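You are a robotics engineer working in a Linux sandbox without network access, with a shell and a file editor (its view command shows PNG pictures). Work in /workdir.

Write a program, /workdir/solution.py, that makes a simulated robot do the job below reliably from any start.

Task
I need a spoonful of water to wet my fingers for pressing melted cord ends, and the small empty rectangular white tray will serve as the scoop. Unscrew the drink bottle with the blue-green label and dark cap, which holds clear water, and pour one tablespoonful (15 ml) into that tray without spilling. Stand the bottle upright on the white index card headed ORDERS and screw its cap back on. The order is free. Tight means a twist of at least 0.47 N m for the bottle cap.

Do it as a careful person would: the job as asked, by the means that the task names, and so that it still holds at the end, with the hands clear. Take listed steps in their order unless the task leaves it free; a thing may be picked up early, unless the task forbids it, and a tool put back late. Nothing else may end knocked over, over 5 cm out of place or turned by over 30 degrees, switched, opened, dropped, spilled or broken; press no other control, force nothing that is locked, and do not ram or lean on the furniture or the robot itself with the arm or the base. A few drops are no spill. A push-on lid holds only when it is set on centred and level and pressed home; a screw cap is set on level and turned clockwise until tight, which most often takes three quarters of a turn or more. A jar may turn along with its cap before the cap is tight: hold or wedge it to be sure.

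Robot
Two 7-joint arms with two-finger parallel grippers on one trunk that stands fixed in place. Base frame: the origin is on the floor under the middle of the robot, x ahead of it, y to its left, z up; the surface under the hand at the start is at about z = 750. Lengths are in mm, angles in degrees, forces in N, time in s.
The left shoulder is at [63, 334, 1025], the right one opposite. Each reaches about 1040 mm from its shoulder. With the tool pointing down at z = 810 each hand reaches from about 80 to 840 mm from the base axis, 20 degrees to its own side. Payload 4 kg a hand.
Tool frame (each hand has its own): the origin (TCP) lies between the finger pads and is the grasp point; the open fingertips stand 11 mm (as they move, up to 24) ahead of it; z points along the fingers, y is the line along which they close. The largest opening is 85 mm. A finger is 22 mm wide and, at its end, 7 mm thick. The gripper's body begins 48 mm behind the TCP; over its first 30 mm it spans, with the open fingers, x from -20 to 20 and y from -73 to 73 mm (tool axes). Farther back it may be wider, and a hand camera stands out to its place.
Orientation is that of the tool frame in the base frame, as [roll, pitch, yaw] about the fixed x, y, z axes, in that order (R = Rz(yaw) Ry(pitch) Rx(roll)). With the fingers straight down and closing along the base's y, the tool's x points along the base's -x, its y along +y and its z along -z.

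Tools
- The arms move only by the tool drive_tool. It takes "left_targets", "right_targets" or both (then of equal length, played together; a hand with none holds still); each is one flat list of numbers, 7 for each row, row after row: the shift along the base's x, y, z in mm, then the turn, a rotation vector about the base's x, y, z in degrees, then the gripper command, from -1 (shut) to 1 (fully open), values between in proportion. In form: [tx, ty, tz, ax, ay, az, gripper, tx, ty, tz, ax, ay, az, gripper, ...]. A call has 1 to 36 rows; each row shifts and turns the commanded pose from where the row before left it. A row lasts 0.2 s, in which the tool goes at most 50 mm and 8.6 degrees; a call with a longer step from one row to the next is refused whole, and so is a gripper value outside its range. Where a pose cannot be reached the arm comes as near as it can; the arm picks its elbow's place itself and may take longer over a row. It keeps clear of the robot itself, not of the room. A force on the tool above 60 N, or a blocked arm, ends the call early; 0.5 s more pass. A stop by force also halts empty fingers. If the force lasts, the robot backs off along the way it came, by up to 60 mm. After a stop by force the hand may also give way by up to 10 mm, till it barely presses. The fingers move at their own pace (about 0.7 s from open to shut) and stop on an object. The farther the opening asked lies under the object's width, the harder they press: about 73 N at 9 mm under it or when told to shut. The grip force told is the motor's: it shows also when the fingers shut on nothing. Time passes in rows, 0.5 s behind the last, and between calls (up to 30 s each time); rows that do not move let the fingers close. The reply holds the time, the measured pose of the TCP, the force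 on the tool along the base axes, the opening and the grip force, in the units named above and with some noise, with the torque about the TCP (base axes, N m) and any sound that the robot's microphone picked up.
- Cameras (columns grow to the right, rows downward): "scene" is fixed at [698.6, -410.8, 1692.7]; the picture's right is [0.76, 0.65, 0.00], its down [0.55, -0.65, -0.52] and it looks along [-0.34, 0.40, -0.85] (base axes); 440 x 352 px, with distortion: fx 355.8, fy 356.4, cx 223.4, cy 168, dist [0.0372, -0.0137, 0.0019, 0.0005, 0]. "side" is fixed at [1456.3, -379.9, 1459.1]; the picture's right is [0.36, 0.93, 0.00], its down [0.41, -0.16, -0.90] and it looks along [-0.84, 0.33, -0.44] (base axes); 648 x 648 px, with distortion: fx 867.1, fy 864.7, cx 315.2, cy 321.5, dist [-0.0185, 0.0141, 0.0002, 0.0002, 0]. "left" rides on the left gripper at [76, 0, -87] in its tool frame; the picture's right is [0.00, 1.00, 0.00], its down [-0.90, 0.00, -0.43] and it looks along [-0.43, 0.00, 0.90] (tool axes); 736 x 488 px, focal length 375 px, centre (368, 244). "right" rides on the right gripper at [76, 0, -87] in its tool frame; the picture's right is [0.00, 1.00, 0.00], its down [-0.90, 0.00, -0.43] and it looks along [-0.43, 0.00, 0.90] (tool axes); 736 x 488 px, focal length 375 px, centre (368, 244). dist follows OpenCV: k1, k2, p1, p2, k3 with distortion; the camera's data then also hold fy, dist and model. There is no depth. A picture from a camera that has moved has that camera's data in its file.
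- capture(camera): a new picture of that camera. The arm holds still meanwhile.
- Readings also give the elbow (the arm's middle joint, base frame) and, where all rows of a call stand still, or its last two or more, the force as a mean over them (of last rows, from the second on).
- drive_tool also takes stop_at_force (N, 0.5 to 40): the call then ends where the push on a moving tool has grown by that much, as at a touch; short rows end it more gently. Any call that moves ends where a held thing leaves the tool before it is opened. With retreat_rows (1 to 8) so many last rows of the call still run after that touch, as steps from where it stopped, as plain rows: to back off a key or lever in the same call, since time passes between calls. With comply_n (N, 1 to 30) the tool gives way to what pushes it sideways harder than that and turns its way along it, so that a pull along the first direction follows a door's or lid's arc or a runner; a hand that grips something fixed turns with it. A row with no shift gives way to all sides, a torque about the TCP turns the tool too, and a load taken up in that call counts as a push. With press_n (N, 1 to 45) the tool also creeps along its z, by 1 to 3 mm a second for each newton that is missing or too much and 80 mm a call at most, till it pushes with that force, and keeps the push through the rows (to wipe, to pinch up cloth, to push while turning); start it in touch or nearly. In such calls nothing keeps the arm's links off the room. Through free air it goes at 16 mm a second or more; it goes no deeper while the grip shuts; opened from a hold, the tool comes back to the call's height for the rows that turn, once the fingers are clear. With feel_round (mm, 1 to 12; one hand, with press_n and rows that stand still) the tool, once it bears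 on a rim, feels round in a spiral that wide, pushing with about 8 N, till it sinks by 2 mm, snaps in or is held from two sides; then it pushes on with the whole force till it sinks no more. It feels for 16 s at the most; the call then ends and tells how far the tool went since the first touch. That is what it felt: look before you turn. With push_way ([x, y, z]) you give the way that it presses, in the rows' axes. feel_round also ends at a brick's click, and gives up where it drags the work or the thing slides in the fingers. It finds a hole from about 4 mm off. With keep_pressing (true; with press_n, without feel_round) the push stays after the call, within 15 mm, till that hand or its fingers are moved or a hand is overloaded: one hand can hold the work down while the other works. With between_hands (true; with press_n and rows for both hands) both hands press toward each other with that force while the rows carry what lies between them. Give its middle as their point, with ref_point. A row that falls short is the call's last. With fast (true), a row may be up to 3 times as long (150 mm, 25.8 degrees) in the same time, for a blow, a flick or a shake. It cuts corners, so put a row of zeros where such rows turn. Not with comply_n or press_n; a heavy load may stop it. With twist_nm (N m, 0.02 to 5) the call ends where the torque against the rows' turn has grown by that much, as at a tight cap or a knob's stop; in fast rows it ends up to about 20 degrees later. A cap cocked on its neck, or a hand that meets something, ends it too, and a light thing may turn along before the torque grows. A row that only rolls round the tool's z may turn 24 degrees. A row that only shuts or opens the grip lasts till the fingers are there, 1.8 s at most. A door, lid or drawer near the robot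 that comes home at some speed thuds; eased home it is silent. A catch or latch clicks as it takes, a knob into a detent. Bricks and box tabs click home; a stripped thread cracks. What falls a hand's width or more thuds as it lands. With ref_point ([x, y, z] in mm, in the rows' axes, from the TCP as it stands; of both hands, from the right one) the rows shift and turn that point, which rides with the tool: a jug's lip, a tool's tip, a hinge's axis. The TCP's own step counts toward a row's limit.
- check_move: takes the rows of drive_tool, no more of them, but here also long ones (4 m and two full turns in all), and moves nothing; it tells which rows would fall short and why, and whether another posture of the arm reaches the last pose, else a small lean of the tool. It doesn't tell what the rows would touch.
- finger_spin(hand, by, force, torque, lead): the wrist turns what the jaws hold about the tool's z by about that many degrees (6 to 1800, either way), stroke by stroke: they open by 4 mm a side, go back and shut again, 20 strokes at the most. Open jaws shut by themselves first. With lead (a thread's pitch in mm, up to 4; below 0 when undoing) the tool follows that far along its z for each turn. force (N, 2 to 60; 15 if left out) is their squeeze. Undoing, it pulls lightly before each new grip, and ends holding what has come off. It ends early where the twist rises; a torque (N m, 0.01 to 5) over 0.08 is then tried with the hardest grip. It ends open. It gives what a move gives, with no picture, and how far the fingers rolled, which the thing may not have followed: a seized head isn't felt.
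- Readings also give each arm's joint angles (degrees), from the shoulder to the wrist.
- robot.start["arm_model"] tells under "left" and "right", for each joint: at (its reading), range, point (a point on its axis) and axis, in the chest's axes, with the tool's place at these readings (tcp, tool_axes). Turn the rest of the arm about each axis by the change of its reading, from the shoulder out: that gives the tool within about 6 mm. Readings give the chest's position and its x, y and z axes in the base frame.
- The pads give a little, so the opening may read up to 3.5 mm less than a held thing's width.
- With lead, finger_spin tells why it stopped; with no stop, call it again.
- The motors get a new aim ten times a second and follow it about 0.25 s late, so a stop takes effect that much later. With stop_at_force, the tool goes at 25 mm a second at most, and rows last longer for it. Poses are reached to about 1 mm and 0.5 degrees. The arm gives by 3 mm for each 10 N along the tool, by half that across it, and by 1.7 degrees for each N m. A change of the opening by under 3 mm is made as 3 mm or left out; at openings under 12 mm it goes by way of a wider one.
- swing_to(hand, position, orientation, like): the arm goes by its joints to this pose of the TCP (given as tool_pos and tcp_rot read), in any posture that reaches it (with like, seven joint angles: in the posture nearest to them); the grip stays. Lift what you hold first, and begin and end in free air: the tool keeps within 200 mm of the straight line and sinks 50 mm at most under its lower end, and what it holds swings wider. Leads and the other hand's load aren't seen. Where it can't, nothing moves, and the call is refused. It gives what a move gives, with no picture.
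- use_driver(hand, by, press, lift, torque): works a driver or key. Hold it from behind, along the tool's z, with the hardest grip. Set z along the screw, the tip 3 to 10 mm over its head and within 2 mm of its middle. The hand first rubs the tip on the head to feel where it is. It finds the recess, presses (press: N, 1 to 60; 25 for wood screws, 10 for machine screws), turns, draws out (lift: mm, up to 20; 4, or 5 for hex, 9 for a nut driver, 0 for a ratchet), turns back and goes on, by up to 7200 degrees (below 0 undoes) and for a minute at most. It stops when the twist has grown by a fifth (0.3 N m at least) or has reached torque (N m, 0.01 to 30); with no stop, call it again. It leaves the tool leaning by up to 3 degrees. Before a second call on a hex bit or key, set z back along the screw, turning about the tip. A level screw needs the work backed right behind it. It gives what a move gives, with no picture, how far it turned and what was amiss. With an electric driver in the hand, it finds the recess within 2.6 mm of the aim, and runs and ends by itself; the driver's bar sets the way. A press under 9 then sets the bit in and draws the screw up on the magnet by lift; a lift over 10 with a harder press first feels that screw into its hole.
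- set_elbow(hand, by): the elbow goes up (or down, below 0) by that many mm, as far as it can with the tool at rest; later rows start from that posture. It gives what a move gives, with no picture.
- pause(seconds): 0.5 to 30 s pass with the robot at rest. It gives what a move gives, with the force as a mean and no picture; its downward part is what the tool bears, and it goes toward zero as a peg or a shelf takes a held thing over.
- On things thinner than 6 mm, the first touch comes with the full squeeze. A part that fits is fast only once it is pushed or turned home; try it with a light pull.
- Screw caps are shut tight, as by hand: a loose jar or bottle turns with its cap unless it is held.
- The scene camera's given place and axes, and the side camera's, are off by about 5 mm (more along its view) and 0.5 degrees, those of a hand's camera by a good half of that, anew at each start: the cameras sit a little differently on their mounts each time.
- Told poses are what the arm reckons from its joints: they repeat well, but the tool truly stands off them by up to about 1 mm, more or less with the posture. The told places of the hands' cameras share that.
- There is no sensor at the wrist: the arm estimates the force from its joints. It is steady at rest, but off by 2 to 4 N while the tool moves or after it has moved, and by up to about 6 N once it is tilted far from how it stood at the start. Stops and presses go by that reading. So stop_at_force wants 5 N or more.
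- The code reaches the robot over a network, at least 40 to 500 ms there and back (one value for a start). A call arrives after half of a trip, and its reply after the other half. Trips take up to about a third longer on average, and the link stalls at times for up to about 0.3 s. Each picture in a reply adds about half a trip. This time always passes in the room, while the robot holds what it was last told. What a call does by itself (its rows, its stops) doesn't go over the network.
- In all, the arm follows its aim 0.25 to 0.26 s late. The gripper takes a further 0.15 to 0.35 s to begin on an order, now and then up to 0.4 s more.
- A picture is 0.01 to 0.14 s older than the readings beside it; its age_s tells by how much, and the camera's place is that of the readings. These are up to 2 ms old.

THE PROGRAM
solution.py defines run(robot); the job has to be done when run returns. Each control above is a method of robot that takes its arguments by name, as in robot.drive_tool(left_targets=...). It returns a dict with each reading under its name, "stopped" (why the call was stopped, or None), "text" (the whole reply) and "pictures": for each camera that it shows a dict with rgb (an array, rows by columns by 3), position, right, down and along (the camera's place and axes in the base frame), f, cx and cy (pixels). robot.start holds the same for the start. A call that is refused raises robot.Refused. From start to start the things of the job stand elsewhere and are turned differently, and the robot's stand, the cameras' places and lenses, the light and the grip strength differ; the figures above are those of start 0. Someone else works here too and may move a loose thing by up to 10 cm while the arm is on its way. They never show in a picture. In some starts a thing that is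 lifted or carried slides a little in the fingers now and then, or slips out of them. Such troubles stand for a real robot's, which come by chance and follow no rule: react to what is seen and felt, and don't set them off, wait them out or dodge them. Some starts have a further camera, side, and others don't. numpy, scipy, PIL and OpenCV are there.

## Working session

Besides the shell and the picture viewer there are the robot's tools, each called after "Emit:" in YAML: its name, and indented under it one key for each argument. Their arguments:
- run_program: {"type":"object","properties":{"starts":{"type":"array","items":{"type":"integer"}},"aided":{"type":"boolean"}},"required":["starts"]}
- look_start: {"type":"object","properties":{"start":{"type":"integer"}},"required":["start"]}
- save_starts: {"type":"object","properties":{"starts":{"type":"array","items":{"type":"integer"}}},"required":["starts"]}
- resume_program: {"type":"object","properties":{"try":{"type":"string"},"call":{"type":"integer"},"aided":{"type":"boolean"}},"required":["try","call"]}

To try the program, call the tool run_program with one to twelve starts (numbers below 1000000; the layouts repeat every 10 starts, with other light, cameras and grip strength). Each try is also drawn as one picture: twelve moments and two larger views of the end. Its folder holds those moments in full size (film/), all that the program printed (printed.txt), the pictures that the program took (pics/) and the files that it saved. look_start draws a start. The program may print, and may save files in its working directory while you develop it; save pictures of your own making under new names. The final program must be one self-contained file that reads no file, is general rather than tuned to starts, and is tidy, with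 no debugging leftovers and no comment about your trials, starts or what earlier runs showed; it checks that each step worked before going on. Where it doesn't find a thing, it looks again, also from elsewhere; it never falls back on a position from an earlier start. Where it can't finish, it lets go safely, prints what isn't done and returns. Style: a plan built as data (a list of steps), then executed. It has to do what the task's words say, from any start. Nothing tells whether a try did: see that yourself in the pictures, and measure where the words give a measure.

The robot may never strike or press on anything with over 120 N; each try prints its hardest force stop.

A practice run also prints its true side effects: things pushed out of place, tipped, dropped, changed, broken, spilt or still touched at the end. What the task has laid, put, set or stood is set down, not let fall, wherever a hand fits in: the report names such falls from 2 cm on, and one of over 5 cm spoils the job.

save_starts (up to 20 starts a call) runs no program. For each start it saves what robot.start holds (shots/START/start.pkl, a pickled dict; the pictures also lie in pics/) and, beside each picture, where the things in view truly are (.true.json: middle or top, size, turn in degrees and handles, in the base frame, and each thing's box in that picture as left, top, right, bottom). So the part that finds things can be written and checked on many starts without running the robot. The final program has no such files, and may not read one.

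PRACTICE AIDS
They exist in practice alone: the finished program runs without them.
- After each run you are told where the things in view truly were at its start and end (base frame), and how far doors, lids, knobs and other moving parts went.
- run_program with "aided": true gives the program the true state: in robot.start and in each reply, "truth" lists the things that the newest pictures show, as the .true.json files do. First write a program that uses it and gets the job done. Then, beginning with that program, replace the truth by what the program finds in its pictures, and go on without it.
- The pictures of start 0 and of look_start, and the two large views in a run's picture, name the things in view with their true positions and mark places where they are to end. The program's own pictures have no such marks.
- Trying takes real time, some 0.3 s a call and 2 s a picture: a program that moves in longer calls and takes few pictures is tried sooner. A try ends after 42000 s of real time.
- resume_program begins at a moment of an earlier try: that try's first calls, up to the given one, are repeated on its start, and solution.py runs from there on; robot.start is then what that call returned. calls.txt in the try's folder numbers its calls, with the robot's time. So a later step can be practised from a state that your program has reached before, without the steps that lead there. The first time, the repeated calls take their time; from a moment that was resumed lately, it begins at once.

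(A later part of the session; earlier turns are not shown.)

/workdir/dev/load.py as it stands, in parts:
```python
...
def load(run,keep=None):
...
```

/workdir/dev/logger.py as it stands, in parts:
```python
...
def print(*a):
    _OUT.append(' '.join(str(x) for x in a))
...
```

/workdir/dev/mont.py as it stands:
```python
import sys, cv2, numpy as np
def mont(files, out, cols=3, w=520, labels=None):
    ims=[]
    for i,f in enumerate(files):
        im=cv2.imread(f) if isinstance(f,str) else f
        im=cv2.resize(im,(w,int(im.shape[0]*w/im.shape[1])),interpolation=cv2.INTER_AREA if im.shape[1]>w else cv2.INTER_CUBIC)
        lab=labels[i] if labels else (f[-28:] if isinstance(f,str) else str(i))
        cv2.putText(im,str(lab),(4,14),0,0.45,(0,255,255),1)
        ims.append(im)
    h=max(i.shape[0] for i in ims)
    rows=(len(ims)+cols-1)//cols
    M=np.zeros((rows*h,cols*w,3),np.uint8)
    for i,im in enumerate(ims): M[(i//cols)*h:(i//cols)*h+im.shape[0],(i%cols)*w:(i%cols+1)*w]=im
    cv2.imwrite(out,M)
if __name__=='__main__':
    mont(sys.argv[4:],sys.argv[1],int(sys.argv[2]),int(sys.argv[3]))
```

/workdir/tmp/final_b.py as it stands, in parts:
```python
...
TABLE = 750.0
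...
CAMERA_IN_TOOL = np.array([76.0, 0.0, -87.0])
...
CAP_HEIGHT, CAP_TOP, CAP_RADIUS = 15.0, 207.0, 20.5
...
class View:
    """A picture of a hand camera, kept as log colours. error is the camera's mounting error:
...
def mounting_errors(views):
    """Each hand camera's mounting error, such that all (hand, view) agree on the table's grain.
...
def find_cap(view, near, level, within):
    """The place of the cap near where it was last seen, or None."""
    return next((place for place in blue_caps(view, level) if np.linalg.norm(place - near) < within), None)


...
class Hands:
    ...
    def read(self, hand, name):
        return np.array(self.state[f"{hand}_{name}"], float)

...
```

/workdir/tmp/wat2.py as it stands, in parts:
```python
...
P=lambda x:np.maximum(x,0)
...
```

View /workdir/runs/033_start159/film.png

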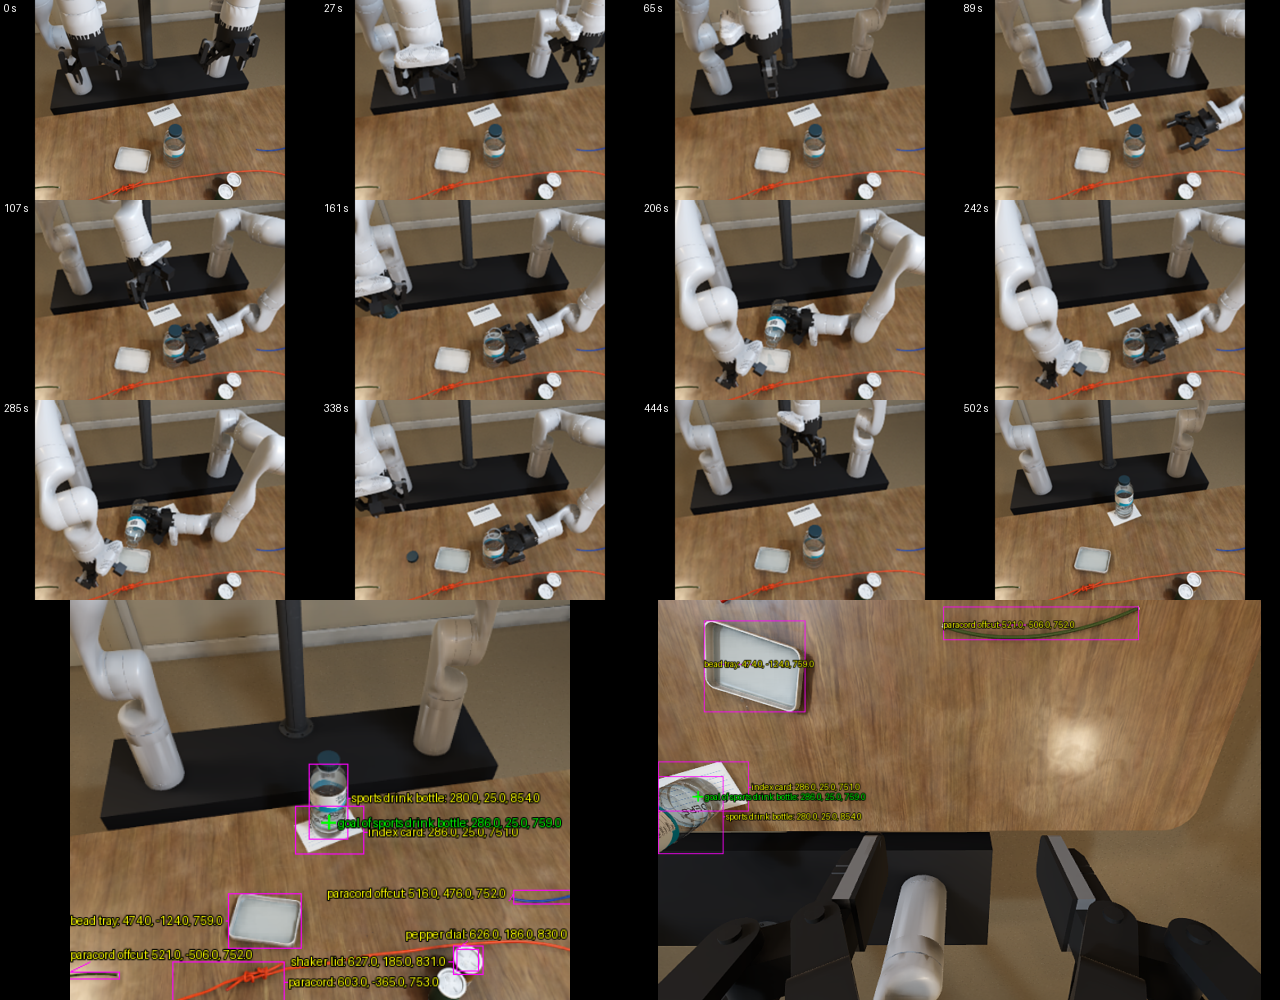

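View /workdir/tmp/trays.png

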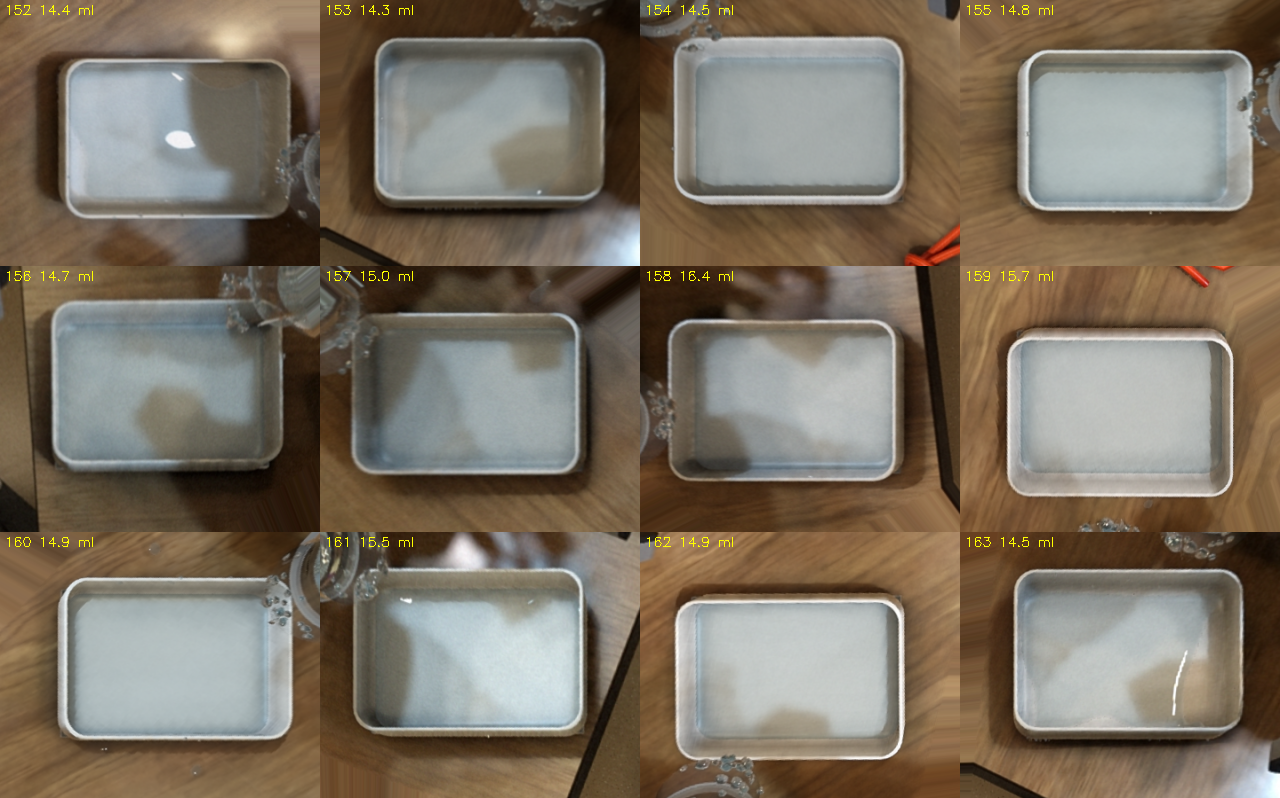

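View /workdir/tmp/ends.png

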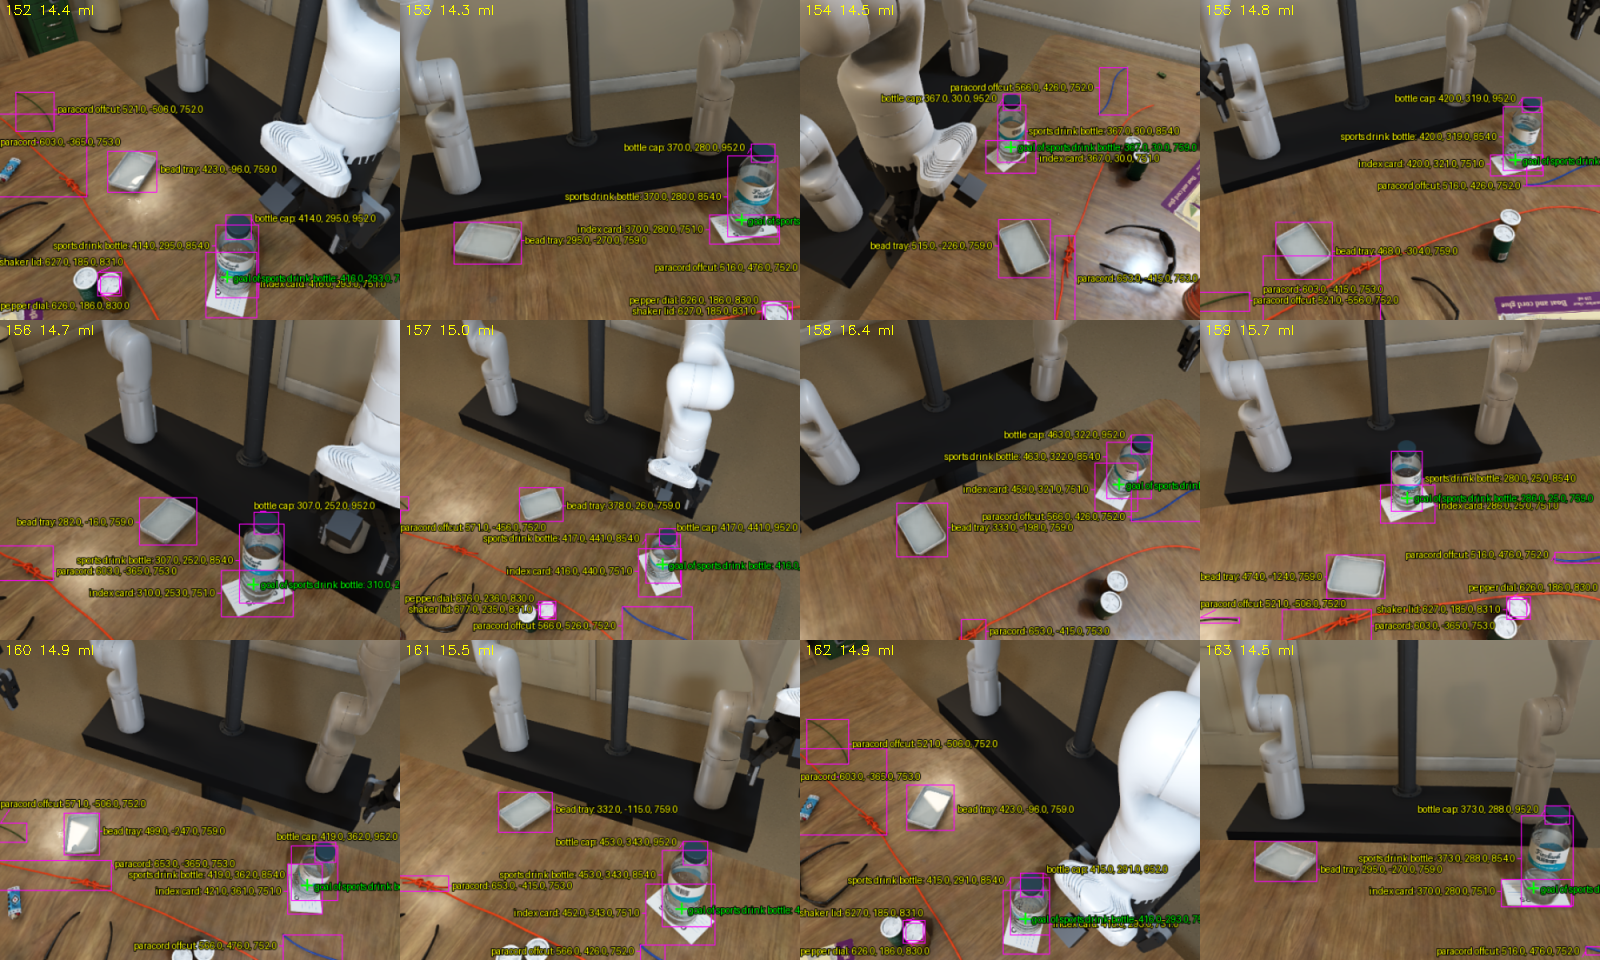

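View /workdir/tmp/drops.png

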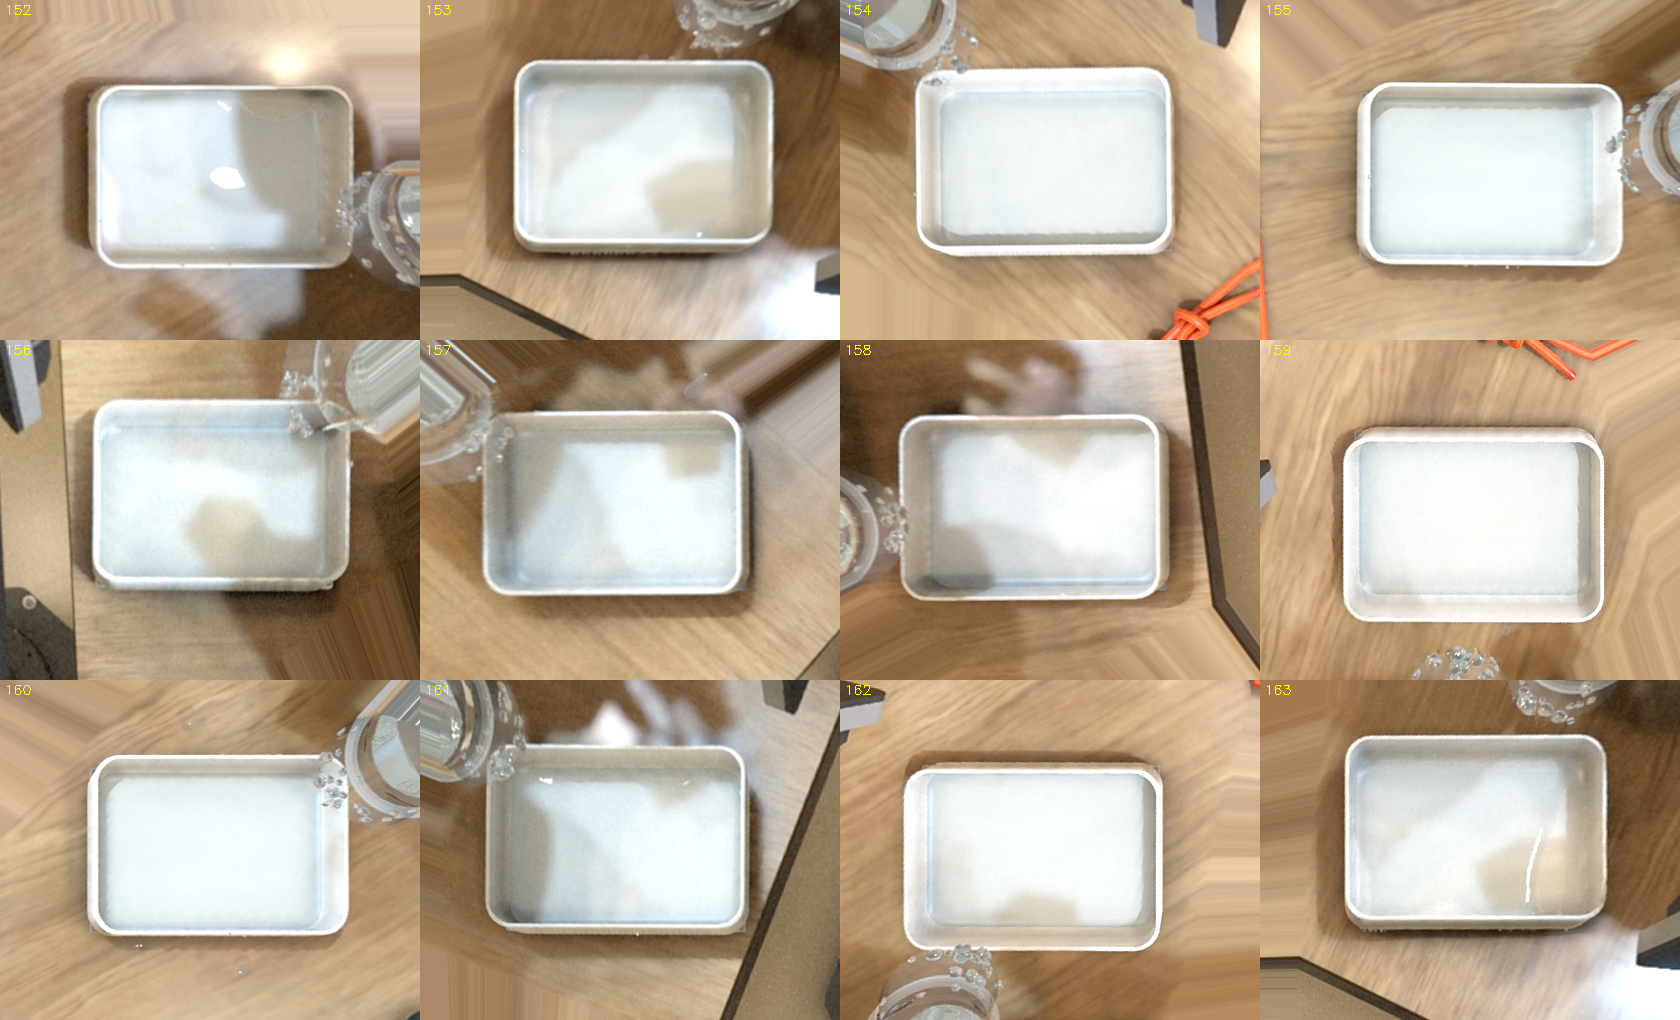

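```bash
cd /workdir && cat tmp/verify.py; for s in 152 153 154 155 156 157 158 159 160 161 162 163; do echo "== $s"; grep -i -E "finger_spin" runs/033_start$s/calls.txt | cut -c1-260; grep -i -c -E "thud|crack|left the tool" runs/033_start$s/calls.txt; done
```

```text
exec(open('/workdir/dev/load.py').read())
import json,re
TR={0:(499,-247,-153),1:(332,-115,159),2:(423,-96,31),3:(295,-270,64),4:(515,-226,-42),5:(468,-304,-167),6:(282,-16,3),7:(378,26,139),8:(333,-198,-173),9:(474,-124,72)}
tiles=[];labs=[];ends=[]
for d in sorted(glob.glob('/workdir/runs/%s_start*'%sys.argv[1])):
    s=int(d.split('start')[1]); P=[]
    for f in sorted(glob.glob(d+'/pics/*_left.json')+glob.glob(d+'/pics/*_right.json')):
        p=json.load(open(f)); p['rgb']=cv2.imread(f[:-4]+'png')[...,::-1]; p['n']=int(os.path.basename(f)[:3]); p['cam']='left' if 'left' in f else 'right'; P.append(p)
    E=mounting_errors([(p['cam'],View(p)) for p in P[:8]])
    for p in P: p['v']=View(p,E[p['cam']]); p['z']=p['position'][2]-TABLE
    tray=np.array(TR[s%10],float)
    W=[p for p in P if p['cam']=='right' and abs(p['z']-225)<4 and abs(np.linalg.norm(np.array(p['position'][:2])-tray[:2])-130)<15]
    # left views while tilted
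    calls=[l.split() for l in open(d+'/calls.txt') if l[0].isdigit()]
    spins=[int(c[0]) for c in calls if c[3]=='finger_spin']
    Lv=[p for p in P if p['cam']=='left' and spins[0]<p['n']<spins[-1]]
    rounds=[];ref=None
    for a,b in zip(Lv,Lv[1:]):
        tilted=lambda p:abs(p['right'][2])>0.3
        if tilted(b) and not tilted(a): ref=a; rounds.append('')
        if tilted(b): rounds[-1]+='S' if slid_in_fingers(ref['v'],b['v']) else '.'
    C=[p for p in P if p['cam']=='left' and p['n']>spins[-1] and p['z']<325 and p['along'][2]<-0.85]
    dep=[]
    for p in C:
        A=np.array([p['right'],p['down'],p['along']]); y=A[0]; z=-0.43*A[1]+0.90*A[2]; z/=np.linalg.norm(z); R=Rotation.from_matrix(np.column_stack([np.cross(y,z),y,z])).as_matrix()
        h=cap_in_hand(p['v'],(np.array(p['position'])-R@CAMERA_IN_TOOL,R)); dep.append(('|' if p['z']<302 else '')+('nan' if h is None else '%.0f'%h[0][2]))
    pl=check_tray(W[-1]['v'],tray); pl=tray if pl is None else pl
    same=[p for p in W if np.linalg.norm(np.array(p['position'])-W[-1]['position'])<3]
    first=[p for p in same if True][1 if len(same)>1 else 0]
    pu=Puddle(pl,first['v']); sh=pu.share(W[-1]['v'])
    g=re.search(r'([\d.]+) ml',open(d+'/printed.txt').read()).group(1)
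    print(s,'level',g,'wet share %.2f'%sh,'same view from start',same[0] is W[0],'spins',len(spins),'rounds',rounds,'depths',' '.join(dep))
    im=W[-1]['v'].sample(W[-1]['v'].project(pu.points),W[-1]['v'].rgb).transpose(1,0,2)
    tiles.append(np.ascontiguousarray(im[...,::-1]).astype(np.uint8)); labs.append('%d %s ml'%(s,g))
    ends.append(cv2.imread(d+'/film.png')[600:,70:570])
mont(tiles,'/workdir/tmp/trays.png',4,320,labs); mont(ends,'/workdir/tmp/ends.png',4,400,labs)
== 152
47 156.6 s finger_spin
192 508.6 s finger_spin
0
== 153
40 131.1 s finger_spin
194 451.6 s finger_spin
0
== 154
46 149.2 s finger_spin
193 489.0 s finger_spin
0
== 155
47 154.9 s finger_spin
244 619.2 s finger_spin
0
== 156
42 132.9 s finger_spin
160 392.7 s finger_spin
0
== 157
68 191.5 s finger_spin
187 473.9 s finger_spin
0
== 158
46 156.9 s finger_spin
196 536.6 s finger_spin
0
== 159
44 147.0 s finger_spin
162 417.8 s finger_spin
0
== 160
40 127.2 s finger_spin
292 596.8 s finger_spin
0
== 161
41 142.7 s finger_spin
133 382.3 s finger_spin
0
== 162
45 142.5 s finger_spin
192 452.2 s finger_spin
0
== 163
41 133.8 s finger_spin
127 347.9 s finger_spin
0
```

```bash
cd /workdir && sed -n 1495,1585p solution.py; grep -n "def carry" -A62 solution.py | sed -n 1,110p
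```

```text
                return
        raise Failed(f"only about {flow.gauged:.0f} ml came out")

    # -- the card

    def carry_to_card(self):
        self.park("right")
        self.leave_bottle()
        for _ in range(MOST_CARRIES):
            self.locate_card()
            self.locate_bottle("left")
            along, across = abs((self.bottle - self.card[:2]) @ turn(UP * self.card[2])[:2, :2])
            if along < 20 and across < 9:
                return
            if self.reach_for_cap("left"):
                self.carry()
        raise Failed("the bottle does not stand on the card")

    def cap_depth(self):
        """How far ahead of the left hand's grasp point the cap's foot is seen, or NaN."""
        held = cap_in_hand(self.hands.look("left"), self.hands.pose("left"))
        return np.nan if held is None else held[0][2]

    def carry(self):
        """Carry the bottle by its cap to the card, with a look after each short leg. Where it has slid down,
        it is set down before its foot sweeps anything along. If it slips out, the hand rises clear before it opens."""
        hands, lift = self.hands, self.lift_for(self.card[:2])
        hands.grip("left", CAP_CARRY_OPENING)
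        as_gripped, legs = self.cap_depth(), int(np.linalg.norm(self.card[:2] - self.bottle) / LEG) + 1
        for place in np.linspace(self.bottle, self.card[:2], legs + 1):
            pose = from_above(place, CAP_GRIP_HEIGHT + lift, hands.arms["left"].facing(place))
            if not hands.bear("left", [pose], 10) or self.cap_depth() - as_gripped > LOW_LIFT / 2:
                break
        if self.holds_cap("left"):
            hands.lower("left", lift + 14)
            hands.shift("left", -2 * UP, 3)
        else:
            self.rise("left")
        hands.grip("left", CAP_CLEAR_OPENING)
        self.bottle = hands.pose("left")[0][:2]

    # -- letting go

    def clear_right_hand(self):
        hands = self.hands
        if self.cap is not None and self.holds_cap("right"):
            self.lay_cap_down()
        if hands.opening["right"] < CAP_CLEAR_OPENING:
            hands.grip("right", CAP_CLEAR_OPENING)
        self.park("right")

    def clear_left_hand(self):
        hands = self.hands
        if self.grip is not None:
            if self.holds_bottle():
                hands.lower("left", hands.pose("left")[0][2] - TABLE - GRIP_HEIGHT + 12)
            self.leave_bottle()
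        elif hands.opening["left"] < CAP_CLEAR_OPENING:
            hands.lower("left", hands.pose("left")[0][2] - TABLE - CAP_GRIP_HEIGHT + 12)
            hands.grip("left", CAP_CLEAR_OPENING)
        self.park("left")


# Each step: its name, what it does, and the step without which it cannot be done.
PLAN = [
    ("find the bottle, the tray and the card", Job.survey, None),
    ("take hold of the bottle", Job.take_bottle, Job.survey),
    ("bring the cap within reach", Job.bring_within_reach, Job.take_bottle),
    ("leave room to pour", Job.leave_room_to_pour, Job.bring_within_reach),
    ("unscrew the cap", Job.unscrew, Job.bring_within_reach),
    ("lay the cap aside", Job.lay_cap_down, Job.unscrew),
    ("pour a tablespoonful into the tray", Job.pour_spoonful, Job.lay_cap_down),
    ("stand the bottle up again", Job.stand_bottle, Job.lay_cap_down),
    ("set the cap on the neck", Job.set_cap_on, Job.stand_bottle),
    ("screw the cap tight", Job.screw_on, Job.set_cap_on),
    ("stand the bottle on the card", Job.carry_to_card, Job.screw_on),
    ("clear the right hand", Job.clear_right_hand, None),
    ("clear the left hand", Job.clear_left_hand, None),
]


def run(robot):
    job, done = Job(robot), {None}
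    for name, step, needed in PLAN:
        try:
            if needed not in done:
                raise Failed("an earlier step failed")
            step(job)
            done.add(step)
        except Exception as reason:
            print(f"Not done: {name}: {reason}")
1500:    def carry_to_card(self):
1501-        self.park("right")
1502-        self.leave_bottle()
1503-        for _ in range(MOST_CARRIES):
1504-            self.locate_card()
1505-            self.locate_bottle("left")
1506-            along, across = abs((self.bottle - self.card[:2]) @ turn(UP * self.card[2])[:2, :2])
1507-            if along < 20 and across < 9:
1508-                return
1509-            if self.reach_for_cap("left"):
1510-                self.carry()
1511-        raise Failed("the bottle does not stand on the card")
1512-
1513-    def cap_depth(self):
1514-        """How far ahead of the left hand's grasp point the cap's foot is seen, or NaN."""
1515-        held = cap_in_hand(self.hands.look("left"), self.hands.pose("left"))
1516-        return np.nan if held is None else held[0][2]
1517-
1518:    def carry(self):
1519-        """Carry the bottle by its cap to the card, with a look after each short leg. Where it has slid down,
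1520-        it is set down before its foot sweeps anything along. If it slips out, the hand rises clear before it opens."""
1521-        hands, lift = self.hands, self.lift_for(self.card[:2])
1522-        hands.grip("left", CAP_CARRY_OPENING)
1523-        as_gripped, legs = self.cap_depth(), int(np.linalg.norm(self.card[:2] - self.bottle) / LEG) + 1
1524-        for place in np.linspace(self.bottle, self.card[:2], legs + 1):
1525-            pose = from_above(place, CAP_GRIP_HEIGHT + lift, hands.arms["left"].facing(place))
1526-            if not hands.bear("left", [pose], 10) or self.cap_depth() - as_gripped > LOW_LIFT / 2:
1527-                break
1528-        if self.holds_cap("left"):
1529-            hands.lower("left", lift + 14)
1530-            hands.shift("left", -2 * UP, 3)
1531-        else:
1532-            self.rise("left")
1533-        hands.grip("left", CAP_CLEAR_OPENING)
1534-        self.bottle = hands.pose("left")[0][:2]
1535-
1536-    # -- letting go
1537-
1538-    def clear_right_hand(self):
1539-        hands = self.hands
1540-        if self.cap is not None and self.holds_cap("right"):
1541-            self.lay_cap_down()
1542-        if hands.opening["right"] < CAP_CLEAR_OPENING:
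1543-            hands.grip("right", CAP_CLEAR_OPENING)
1544-        self.park("right")
1545-
1546-    def clear_left_hand(self):
1547-        hands = self.hands
1548-        if self.grip is not None:
1549-            if self.holds_bottle():
1550-                hands.lower("left", hands.pose("left")[0][2] - TABLE - GRIP_HEIGHT + 12)
1551-            self.leave_bottle()
1552-        elif hands.opening["left"] < CAP_CLEAR_OPENING:
1553-            hands.lower("left", hands.pose("left")[0][2] - TABLE - CAP_GRIP_HEIGHT + 12)
1554-            hands.grip("left", CAP_CLEAR_OPENING)
1555-        self.park("left")
1556-
1557-
1558-# Each step: its name, what it does, and the step without which it cannot be done.
1559-PLAN = [
1560-    ("find the bottle, the tray and the card", Job.survey, None),
1561-    ("take hold of the bottle", Job.take_bottle, Job.survey),
1562-    ("bring the cap within reach", Job.bring_within_reach, Job.take_bottle),
1563-    ("leave room to pour", Job.leave_room_to_pour, Job.bring_within_reach),
1564-    ("unscrew the cap", Job.unscrew, Job.bring_within_reach),
1565-    ("lay the cap aside", Job.lay_cap_down, Job.unscrew),
1566-    ("pour a tablespoonful into the tray", Job.pour_spoonful, Job.lay_cap_down),
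1567-    ("stand the bottle up again", Job.stand_bottle, Job.lay_cap_down),
1568-    ("set the cap on the neck", Job.set_cap_on, Job.stand_bottle),
1569-    ("screw the cap tight", Job.screw_on, Job.set_cap_on),
1570-    ("stand the bottle on the card", Job.carry_to_card, Job.screw_on),
1571-    ("clear the right hand", Job.clear_right_hand, None),
1572-    ("clear the left hand", Job.clear_left_hand, None),
1573-]
1574-
1575-
1576-def run(robot):
1577-    job, done = Job(robot), {None}
1578-    for name, step, needed in PLAN:
1579-        try:
1580-            if needed not in done:
```

```bash
cd /workdir && grep -n "def locate_bottle" -A32 solution.py; grep -n "def screw_on" -A32 solution.py; sed -n 195,275p runs/033_start156/calls.txt | awk '{printf "%s:%s ", $1,$4}'; echo; ls runs/033_start156/pics | grep png | tail -42 | tr '\n' ' '
```

```text
1099:    def locate_bottle(self, hand):
1100-        def find(view):
1101-            return find_cap(view, self.bottle, CAP_TOP, 160)
1102-
1103-        self.bottle = self.locate(hand, "bottle", find, self.bottle, CAP_TOP)
1104-
1105-    def locate_neck(self):
1106-        def find(view):
1107-            return find_neck(view, self.bottle, self.azimuth, self.hands.read("left", "width"))
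1108-
1109-        self.bottle = self.locate("right", "neck", find, self.bottle, CAP_TOP)
1110-
1111-    def locate_cap(self):
1112-        def find(view):
1113-            return find_cap(view, self.cap, CAP_HEIGHT, 300)
1114-
1115-        self.cap = self.locate("right", "cap", find, self.cap, CAP_HEIGHT)
1116-
1117-    def bottle_is_still_there(self, hand):
1118-        place = check_cap(self.hands.look(hand), self.bottle, CAP_TOP)
1119-        if place is not None:
1120-            self.bottle = place
1121-        return place is not None
1122-
1123-    def room_at(self, spots):
1124-        """How far each spot lies from the tray and the clutter."""
1125-        things = np.vstack([placed(evenly(TRAY_SHAPE, 5), self.tray)[:, :2], self.tray[:2], self.clutter])
1126-        return spatial.distance.cdist(spots, things).min(axis=1)
1127-
1128-    def room_from_bottle(self, spot):
1129-        """How far the right hand, down at a spot of the table, stays from the bottle and the left hand."""
1130-        down = from_above(spot, CAP_PICK_HEIGHT, self.hands.arms["right"].facing(spot))
1131-        others = np.vstack([hand_balls(self.hands.pose("left")), bottle_balls(at_height(self.bottle, 0), UP)])
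1379:    def screw_on(self):
1380-        hands = self.hands
1381-        for force in HOLD_FORCES:
1382-            if hands.read("left", "gripper_force") < force - 4:
1383-                self.squeeze(force)
1384-            self.locate_bottle("right")
1385-            if self.reach_for_cap("right"):
1386-                outcome = hands.spin("right", by=900, force=30, torque=TIGHT_TORQUE, lead=THREAD_LEAD)
1387-                hands.grip("right", CAP_CLEAR_OPENING)
1388-                if "rose to the torque" in outcome:
1389-                    return
1390-        raise Failed("the cap did not get tight")
1391-
1392-    # -- pouring
1393-
1394-    def ways_to_pour(self):
1395-        hands = self.hands
1396-        clutter = [posts(self.clutter, CLUTTER_HEIGHT), posts(self.litter, 0)]
1397-        if self.cap is not None:
1398-            clutter.append(posts(placed(circle(CAP_RADIUS, 0, 12), self.cap), CAP_HEIGHT))
1399-        return plan_pours(hands.arms, hands.read("left", "joint angles"), self.grip,
1400-                          at_height(self.bottle, 0), self.tray, np.vstack(clutter))
1401-
1402-    def leave_room_to_pour(self):
1403-        """Rule out the spots for the cap that lie under the best way to pour."""
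1404-        for pour, _ in self.ways_to_pour()[:1]:
1405-            swept = pour.swept()
1406-            self.cap_spots = [spot for spot in CAP_SPOTS if room_between(np.array([[*spot, CAP_RADIUS]]), swept) > 36]
1407-
1408-    def can_pour(self, pour):
1409-        hands = self.hands
1410-        return (hands.arms["left"].track(pour.approach(95, 24), hands.read("left", "joint angles")) > 0
1411-                and hands.can_follow("left", [pour.pose(0, 0)] + pour.approach(95, 12)))
195:capture 196:drive_tool 197:capture 198:drive_tool 199:capture 200:drive_tool 201:capture 202:drive_tool 203:drive_tool 204:drive_tool 205:drive_tool 206:drive_tool 207:capture 208:swing_to 209:drive_tool 210:capture 211:swing_to 212:drive_tool 213:capture 214:drive_tool 215:capture 216:drive_tool 217:drive_tool 218:drive_tool 219:drive_tool 220:capture 221:drive_tool 222:capture 223:drive_tool 224:capture 225:drive_tool 226:capture 227:drive_tool 228:drive_tool 229:drive_tool 230:drive_tool 231:drive_tool 232:capture 233:swing_to 234:drive_tool 235:capture 236:swing_to 237:drive_tool 238:capture 239:drive_tool 240:capture 241:drive_tool 242:drive_tool 243:drive_tool 244:capture 245:drive_tool 246:capture 247:drive_tool 248:capture 249:drive_tool 250:drive_tool 251:drive_tool 252:drive_tool 253:drive_tool 254:capture 255:swing_to 256:drive_tool 257:capture 258:swing_to 259:drive_tool 260:capture 261:drive_tool 262:drive_tool 
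148_left.png 159_right.png 161_right.png 165_right.png 168_right.png 173_right.png 178_right.png 182_right.png 184_right.png 200_left.png 202_left.png 204_left.png 210_left.png 212_left.png 214_left.png 216_left.png 219_left.png 221_left.png 223_left.png 225_left.png 227_left.png 229_left.png 231_left.png 233_left.png 240_left.png 243_left.png 246_left.png 248_left.png 253_left.png 255_left.png 257_left.png 260_left.png 266_left.png 269_left.png 272_left.png 274_left.png 279_left.png 281_left.png 283_left.png 289_left.png 292_left.png 295_left.png 
```

```bash
cd /workdir && cat > tmp/recarry.py <<'EOF'
exec(open('/workdir/dev/load.py').read())
import json
CARD={3:(370,280),6:(310,253),7:(415,443),8:(459,321)}
tiles=[];labs=[]
for s in (153,156,157,158):
    d='/workdir/runs/033_start%d'%s; P=[]
    for f in sorted(glob.glob(d+'/pics/*_left.json')+glob.glob(d+'/pics/*_right.json')):
        p=json.load(open(f)); p['rgb']=cv2.imread(f[:-4]+'png')[...,::-1]; p['n']=int(os.path.basename(f)[:3]); p['cam']='left' if 'left' in f else 'right'; P.append(p)
    E=mounting_errors([(p['cam'],View(p)) for p in P[:8]])
    L=[p for p in P if p['cam']=='left']
    for p in L: p['v']=View(p,E['left']); p['z']=p['position'][2]-TABLE
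    low=[p['z']<325 and p['along'][2]<-0.85 for p in L]
    for i in range(1,len(L)):
        if low[i-1] and not low[i] and i>len(L)//3:
            p=L[i-1]; A=np.array([p['right'],p['down'],p['along']]); y=A[0]; z=-0.43*A[1]+0.90*A[2]; z/=np.linalg.norm(z); R=Rotation.from_matrix(np.column_stack([np.cross(y,z),y,z])).as_matrix()
            tcp=np.array(p['position'])-R@CAMERA_IN_TOOL
            seen=[find_cap(q['v'],tcp[:2],CAP_TOP,160) for q in L[i:i+2]]
            print(s,'pic',L[i]['n'],'hand at release',tcp[:2].round(),'card',CARD[s%10],'cap seen',[None if c is None else np.round(c) for c in seen],'finger axis',y[:2].round(2))
            tiles.append(np.ascontiguousarray(L[i]['rgb'][...,::-1])); labs.append('%d pic %d'%(s,L[i]['n']))
mont(tiles,'/workdir/tmp/recarry.png',4,400,labs)
EOF
python3 tmp/recarry.py
```

```text
153 pic 285 hand at release [372. 281.] card (370, 280) cap seen [array([364., 247.]), array([364., 246.])] finger axis [-0.16 -0.99]
153 pic 308 hand at release [373. 280.] card (370, 280) cap seen [array([371., 280.]), array([373., 280.])] finger axis [-0.16 -0.99]
156 pic 240 hand at release [312. 253.] card (310, 253) cap seen [array([290., 207.]), array([288., 207.])] finger axis [-0.29 -0.96]
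156 pic 266 hand at release [311. 253.] card (310, 253) cap seen [array([312., 264.]), array([310., 265.])] finger axis [-0.3  -0.96]
156 pic 289 hand at release [312. 254.] card (310, 253) cap seen [array([307., 253.]), array([305., 254.])] finger axis [-0.29 -0.96]
157 pic 281 hand at release [415. 443.] card (415, 443) cap seen [array([437., 391.]), array([437., 391.])] finger axis [ 0.3  -0.95]
157 pic 303 hand at release [416. 440.] card (415, 443) cap seen [array([405., 448.]), array([407., 448.])] finger axis [ 0.3  -0.96]
157 pic 321 hand at release [417. 440.] card (415, 443) cap seen [array([417., 441.]), array([418., 442.])] finger axis [ 0.3  -0.95]
158 pic 294 hand at release [458. 317.] card (459, 321) cap seen [array([451., 357.]), array([451., 357.])] finger axis [-0.02 -1.  ]
158 pic 317 hand at release [459. 320.] card (459, 321) cap seen [array([461., 321.]), array([462., 321.])] finger axis [-0.03 -1.  ]
```

```bash
cd /workdir; ls -t dev | head -40; ls -d runs/02[1-5]*; for d in runs/02[2-5]*; do echo "== $d"; tail -30 $d/printed.txt | cut -c1-200; done; cat dev/mkdump.py
```

```text
cal.py
mkdump.py
carry2.py
tplan3.py
move_exp.py
trace.py
logger.py
tplan2.py
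cap_exp.py
carry_exp.py
carries.py
pud.py
newlevel.py
lev.py
load.py
tplan.py
sub.py
level.py
calls.py
tcap.py
build.sh
job_cal.py
tp2.py
tp.py
e4.py
c.py
e3.py
xlib.py
e2.py
showlog.py
e1.py
kin.py
crop.py
mont.py
runs/021_start111
runs/021_start120
runs/021_start51
runs/021_start77
runs/021_start93
runs/022_start120
runs/023_start120
runs/024_start120
runs/025_start77
== runs/022_start120
s 363.1 [420.0, 360.2, 963.7] 40.5 33.2 [-1.  -0.1 -0.8] [420.0, 360.0, 854.0] 0 180.0 [421.0, 361.0, 751.0] 0
open 365.0 [420.0, 360.1, 963.6] 62.4 0.1 [-0.9 -0.4  0.9] [422.0, 342.0, 856.0] 5 180.0 [421.0, 361.0, 751.0] 0
wait 365.8 [420.0, 360.1, 963.6] 62.4 0.0 [-1.  -0.2  1. ] [422.0, 342.0, 856.0] 5 180.0 [421.0, 361.0, 751.0] 0
wait 366.6 [420.0, 360.1, 963.6] 62.4 0.1 [-0.6 -0.3  0.7] [422.0, 342.0, 856.0] 5 180.0 [421.0, 361.0, 751.0] 0
== runs/023_start120
s 363.1 [420.0, 360.2, 963.7] 40.5 33.2 [-1.  -0.1 -0.8] [420.0, 360.0, 854.0] 0 180.0 [421.0, 361.0, 751.0] 0
open43 364.4 [420.1, 360.1, 963.9] 43.5 0.2 [-0.6  0.   1.1] [421.0, 354.0, 856.0] 3 179.0 [421.0, 361.0, 751.0] 0
open47 365.8 [419.5, 360.8, 964.0] 47.6 0.1 [-0.1 -0.1  0.7] [421.0, 353.0, 856.0] 3 179.0 [421.0, 361.0, 751.0] 0
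open52 367.6 [419.5, 360.7, 964.0] 52.4 0.7 [-0.1 -0.2  0.5] [421.0, 352.0, 855.0] 2 179.0 [421.0, 361.0, 751.0] 0
open62 369.4 [419.7, 360.7, 964.1] 62.4 0.6 [-0.5  0.3  0.2] [423.0, 344.0, 856.0] 4 179.0 [421.0, 361.0, 751.0] 0
== runs/024_start120
s 363.1 [420.0, 360.2, 963.7] 40.5 33.2 [-1.  -0.1 -0.8] [420.0, 360.0, 854.0] 0 180.0 [421.0, 361.0, 751.0] 0
down 364.4 [420.2, 360.5, 963.7] 40.5 32.6 [-0.5 -0.8  4.8] [421.0, 360.0, 854.0] 0 -180.0 [421.0, 361.0, 751.0] 0
open 366.8 [420.2, 360.6, 963.7] 62.4 0.0 [-0.6 -0.1  1.5] [422.0, 354.0, 854.0] 0 180.0 [421.0, 361.0, 751.0] 0
up 369.2 [419.6, 360.5, 1011.8] 62.4 0.1 [-0.5  0.4 -0.9] [422.0, 354.0, 854.0] 0 180.0 [421.0, 361.0, 751.0] 0
== runs/025_start77
s 421.1 [415.1, 442.8, 964.0] 40.5 28.7 [-1.  -0.4 -2.7] [413.0, 442.0, 854.0] 0 91.0 [415.0, 443.0, 751.0] 0
down 422.8 [415.3, 442.8, 963.9] 40.5 29.0 [-1.4  0.2  1.5] [414.0, 442.0, 854.0] 0 91.0 [415.0, 443.0, 751.0] 0
open 425.5 [415.0, 442.8, 964.0] 62.4 0.6 [-0.7 -0.6 -0.2] [408.0, 457.0, 856.0] 3 89.0 [415.0, 444.0, 751.0] 0
up 428.2 [414.6, 442.3, 1012.0] 62.4 0.0 [-3. -1. -1.] [406.0, 462.0, 854.0] 0 89.0 [415.0, 444.0, 751.0] 0
import pickle,sys,json
TR={0:(499,-247,-153),1:(332,-115,159),6:(282,-16,3)}
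s=int(sys.argv[1]); st=pickle.load(open('/workdir/shots/%d/start.pkl'%s,'rb'))
src=open('/workdir/tmp/final_a.py').read()+open('/workdir/dev/cal.py').read()
src+='''
def mark(t): pass
def run(robot):
    robot.start.setdefault('arm_model',%s); robot.start.setdefault('chest position',%s)
    job=Job(robot); job.tray=np.array(%s,float); _dump(job)
'''%(repr(st['arm_model']),list(st['chest position']),TR[s%10])
open('/workdir/solution.py','w').write(src)
```

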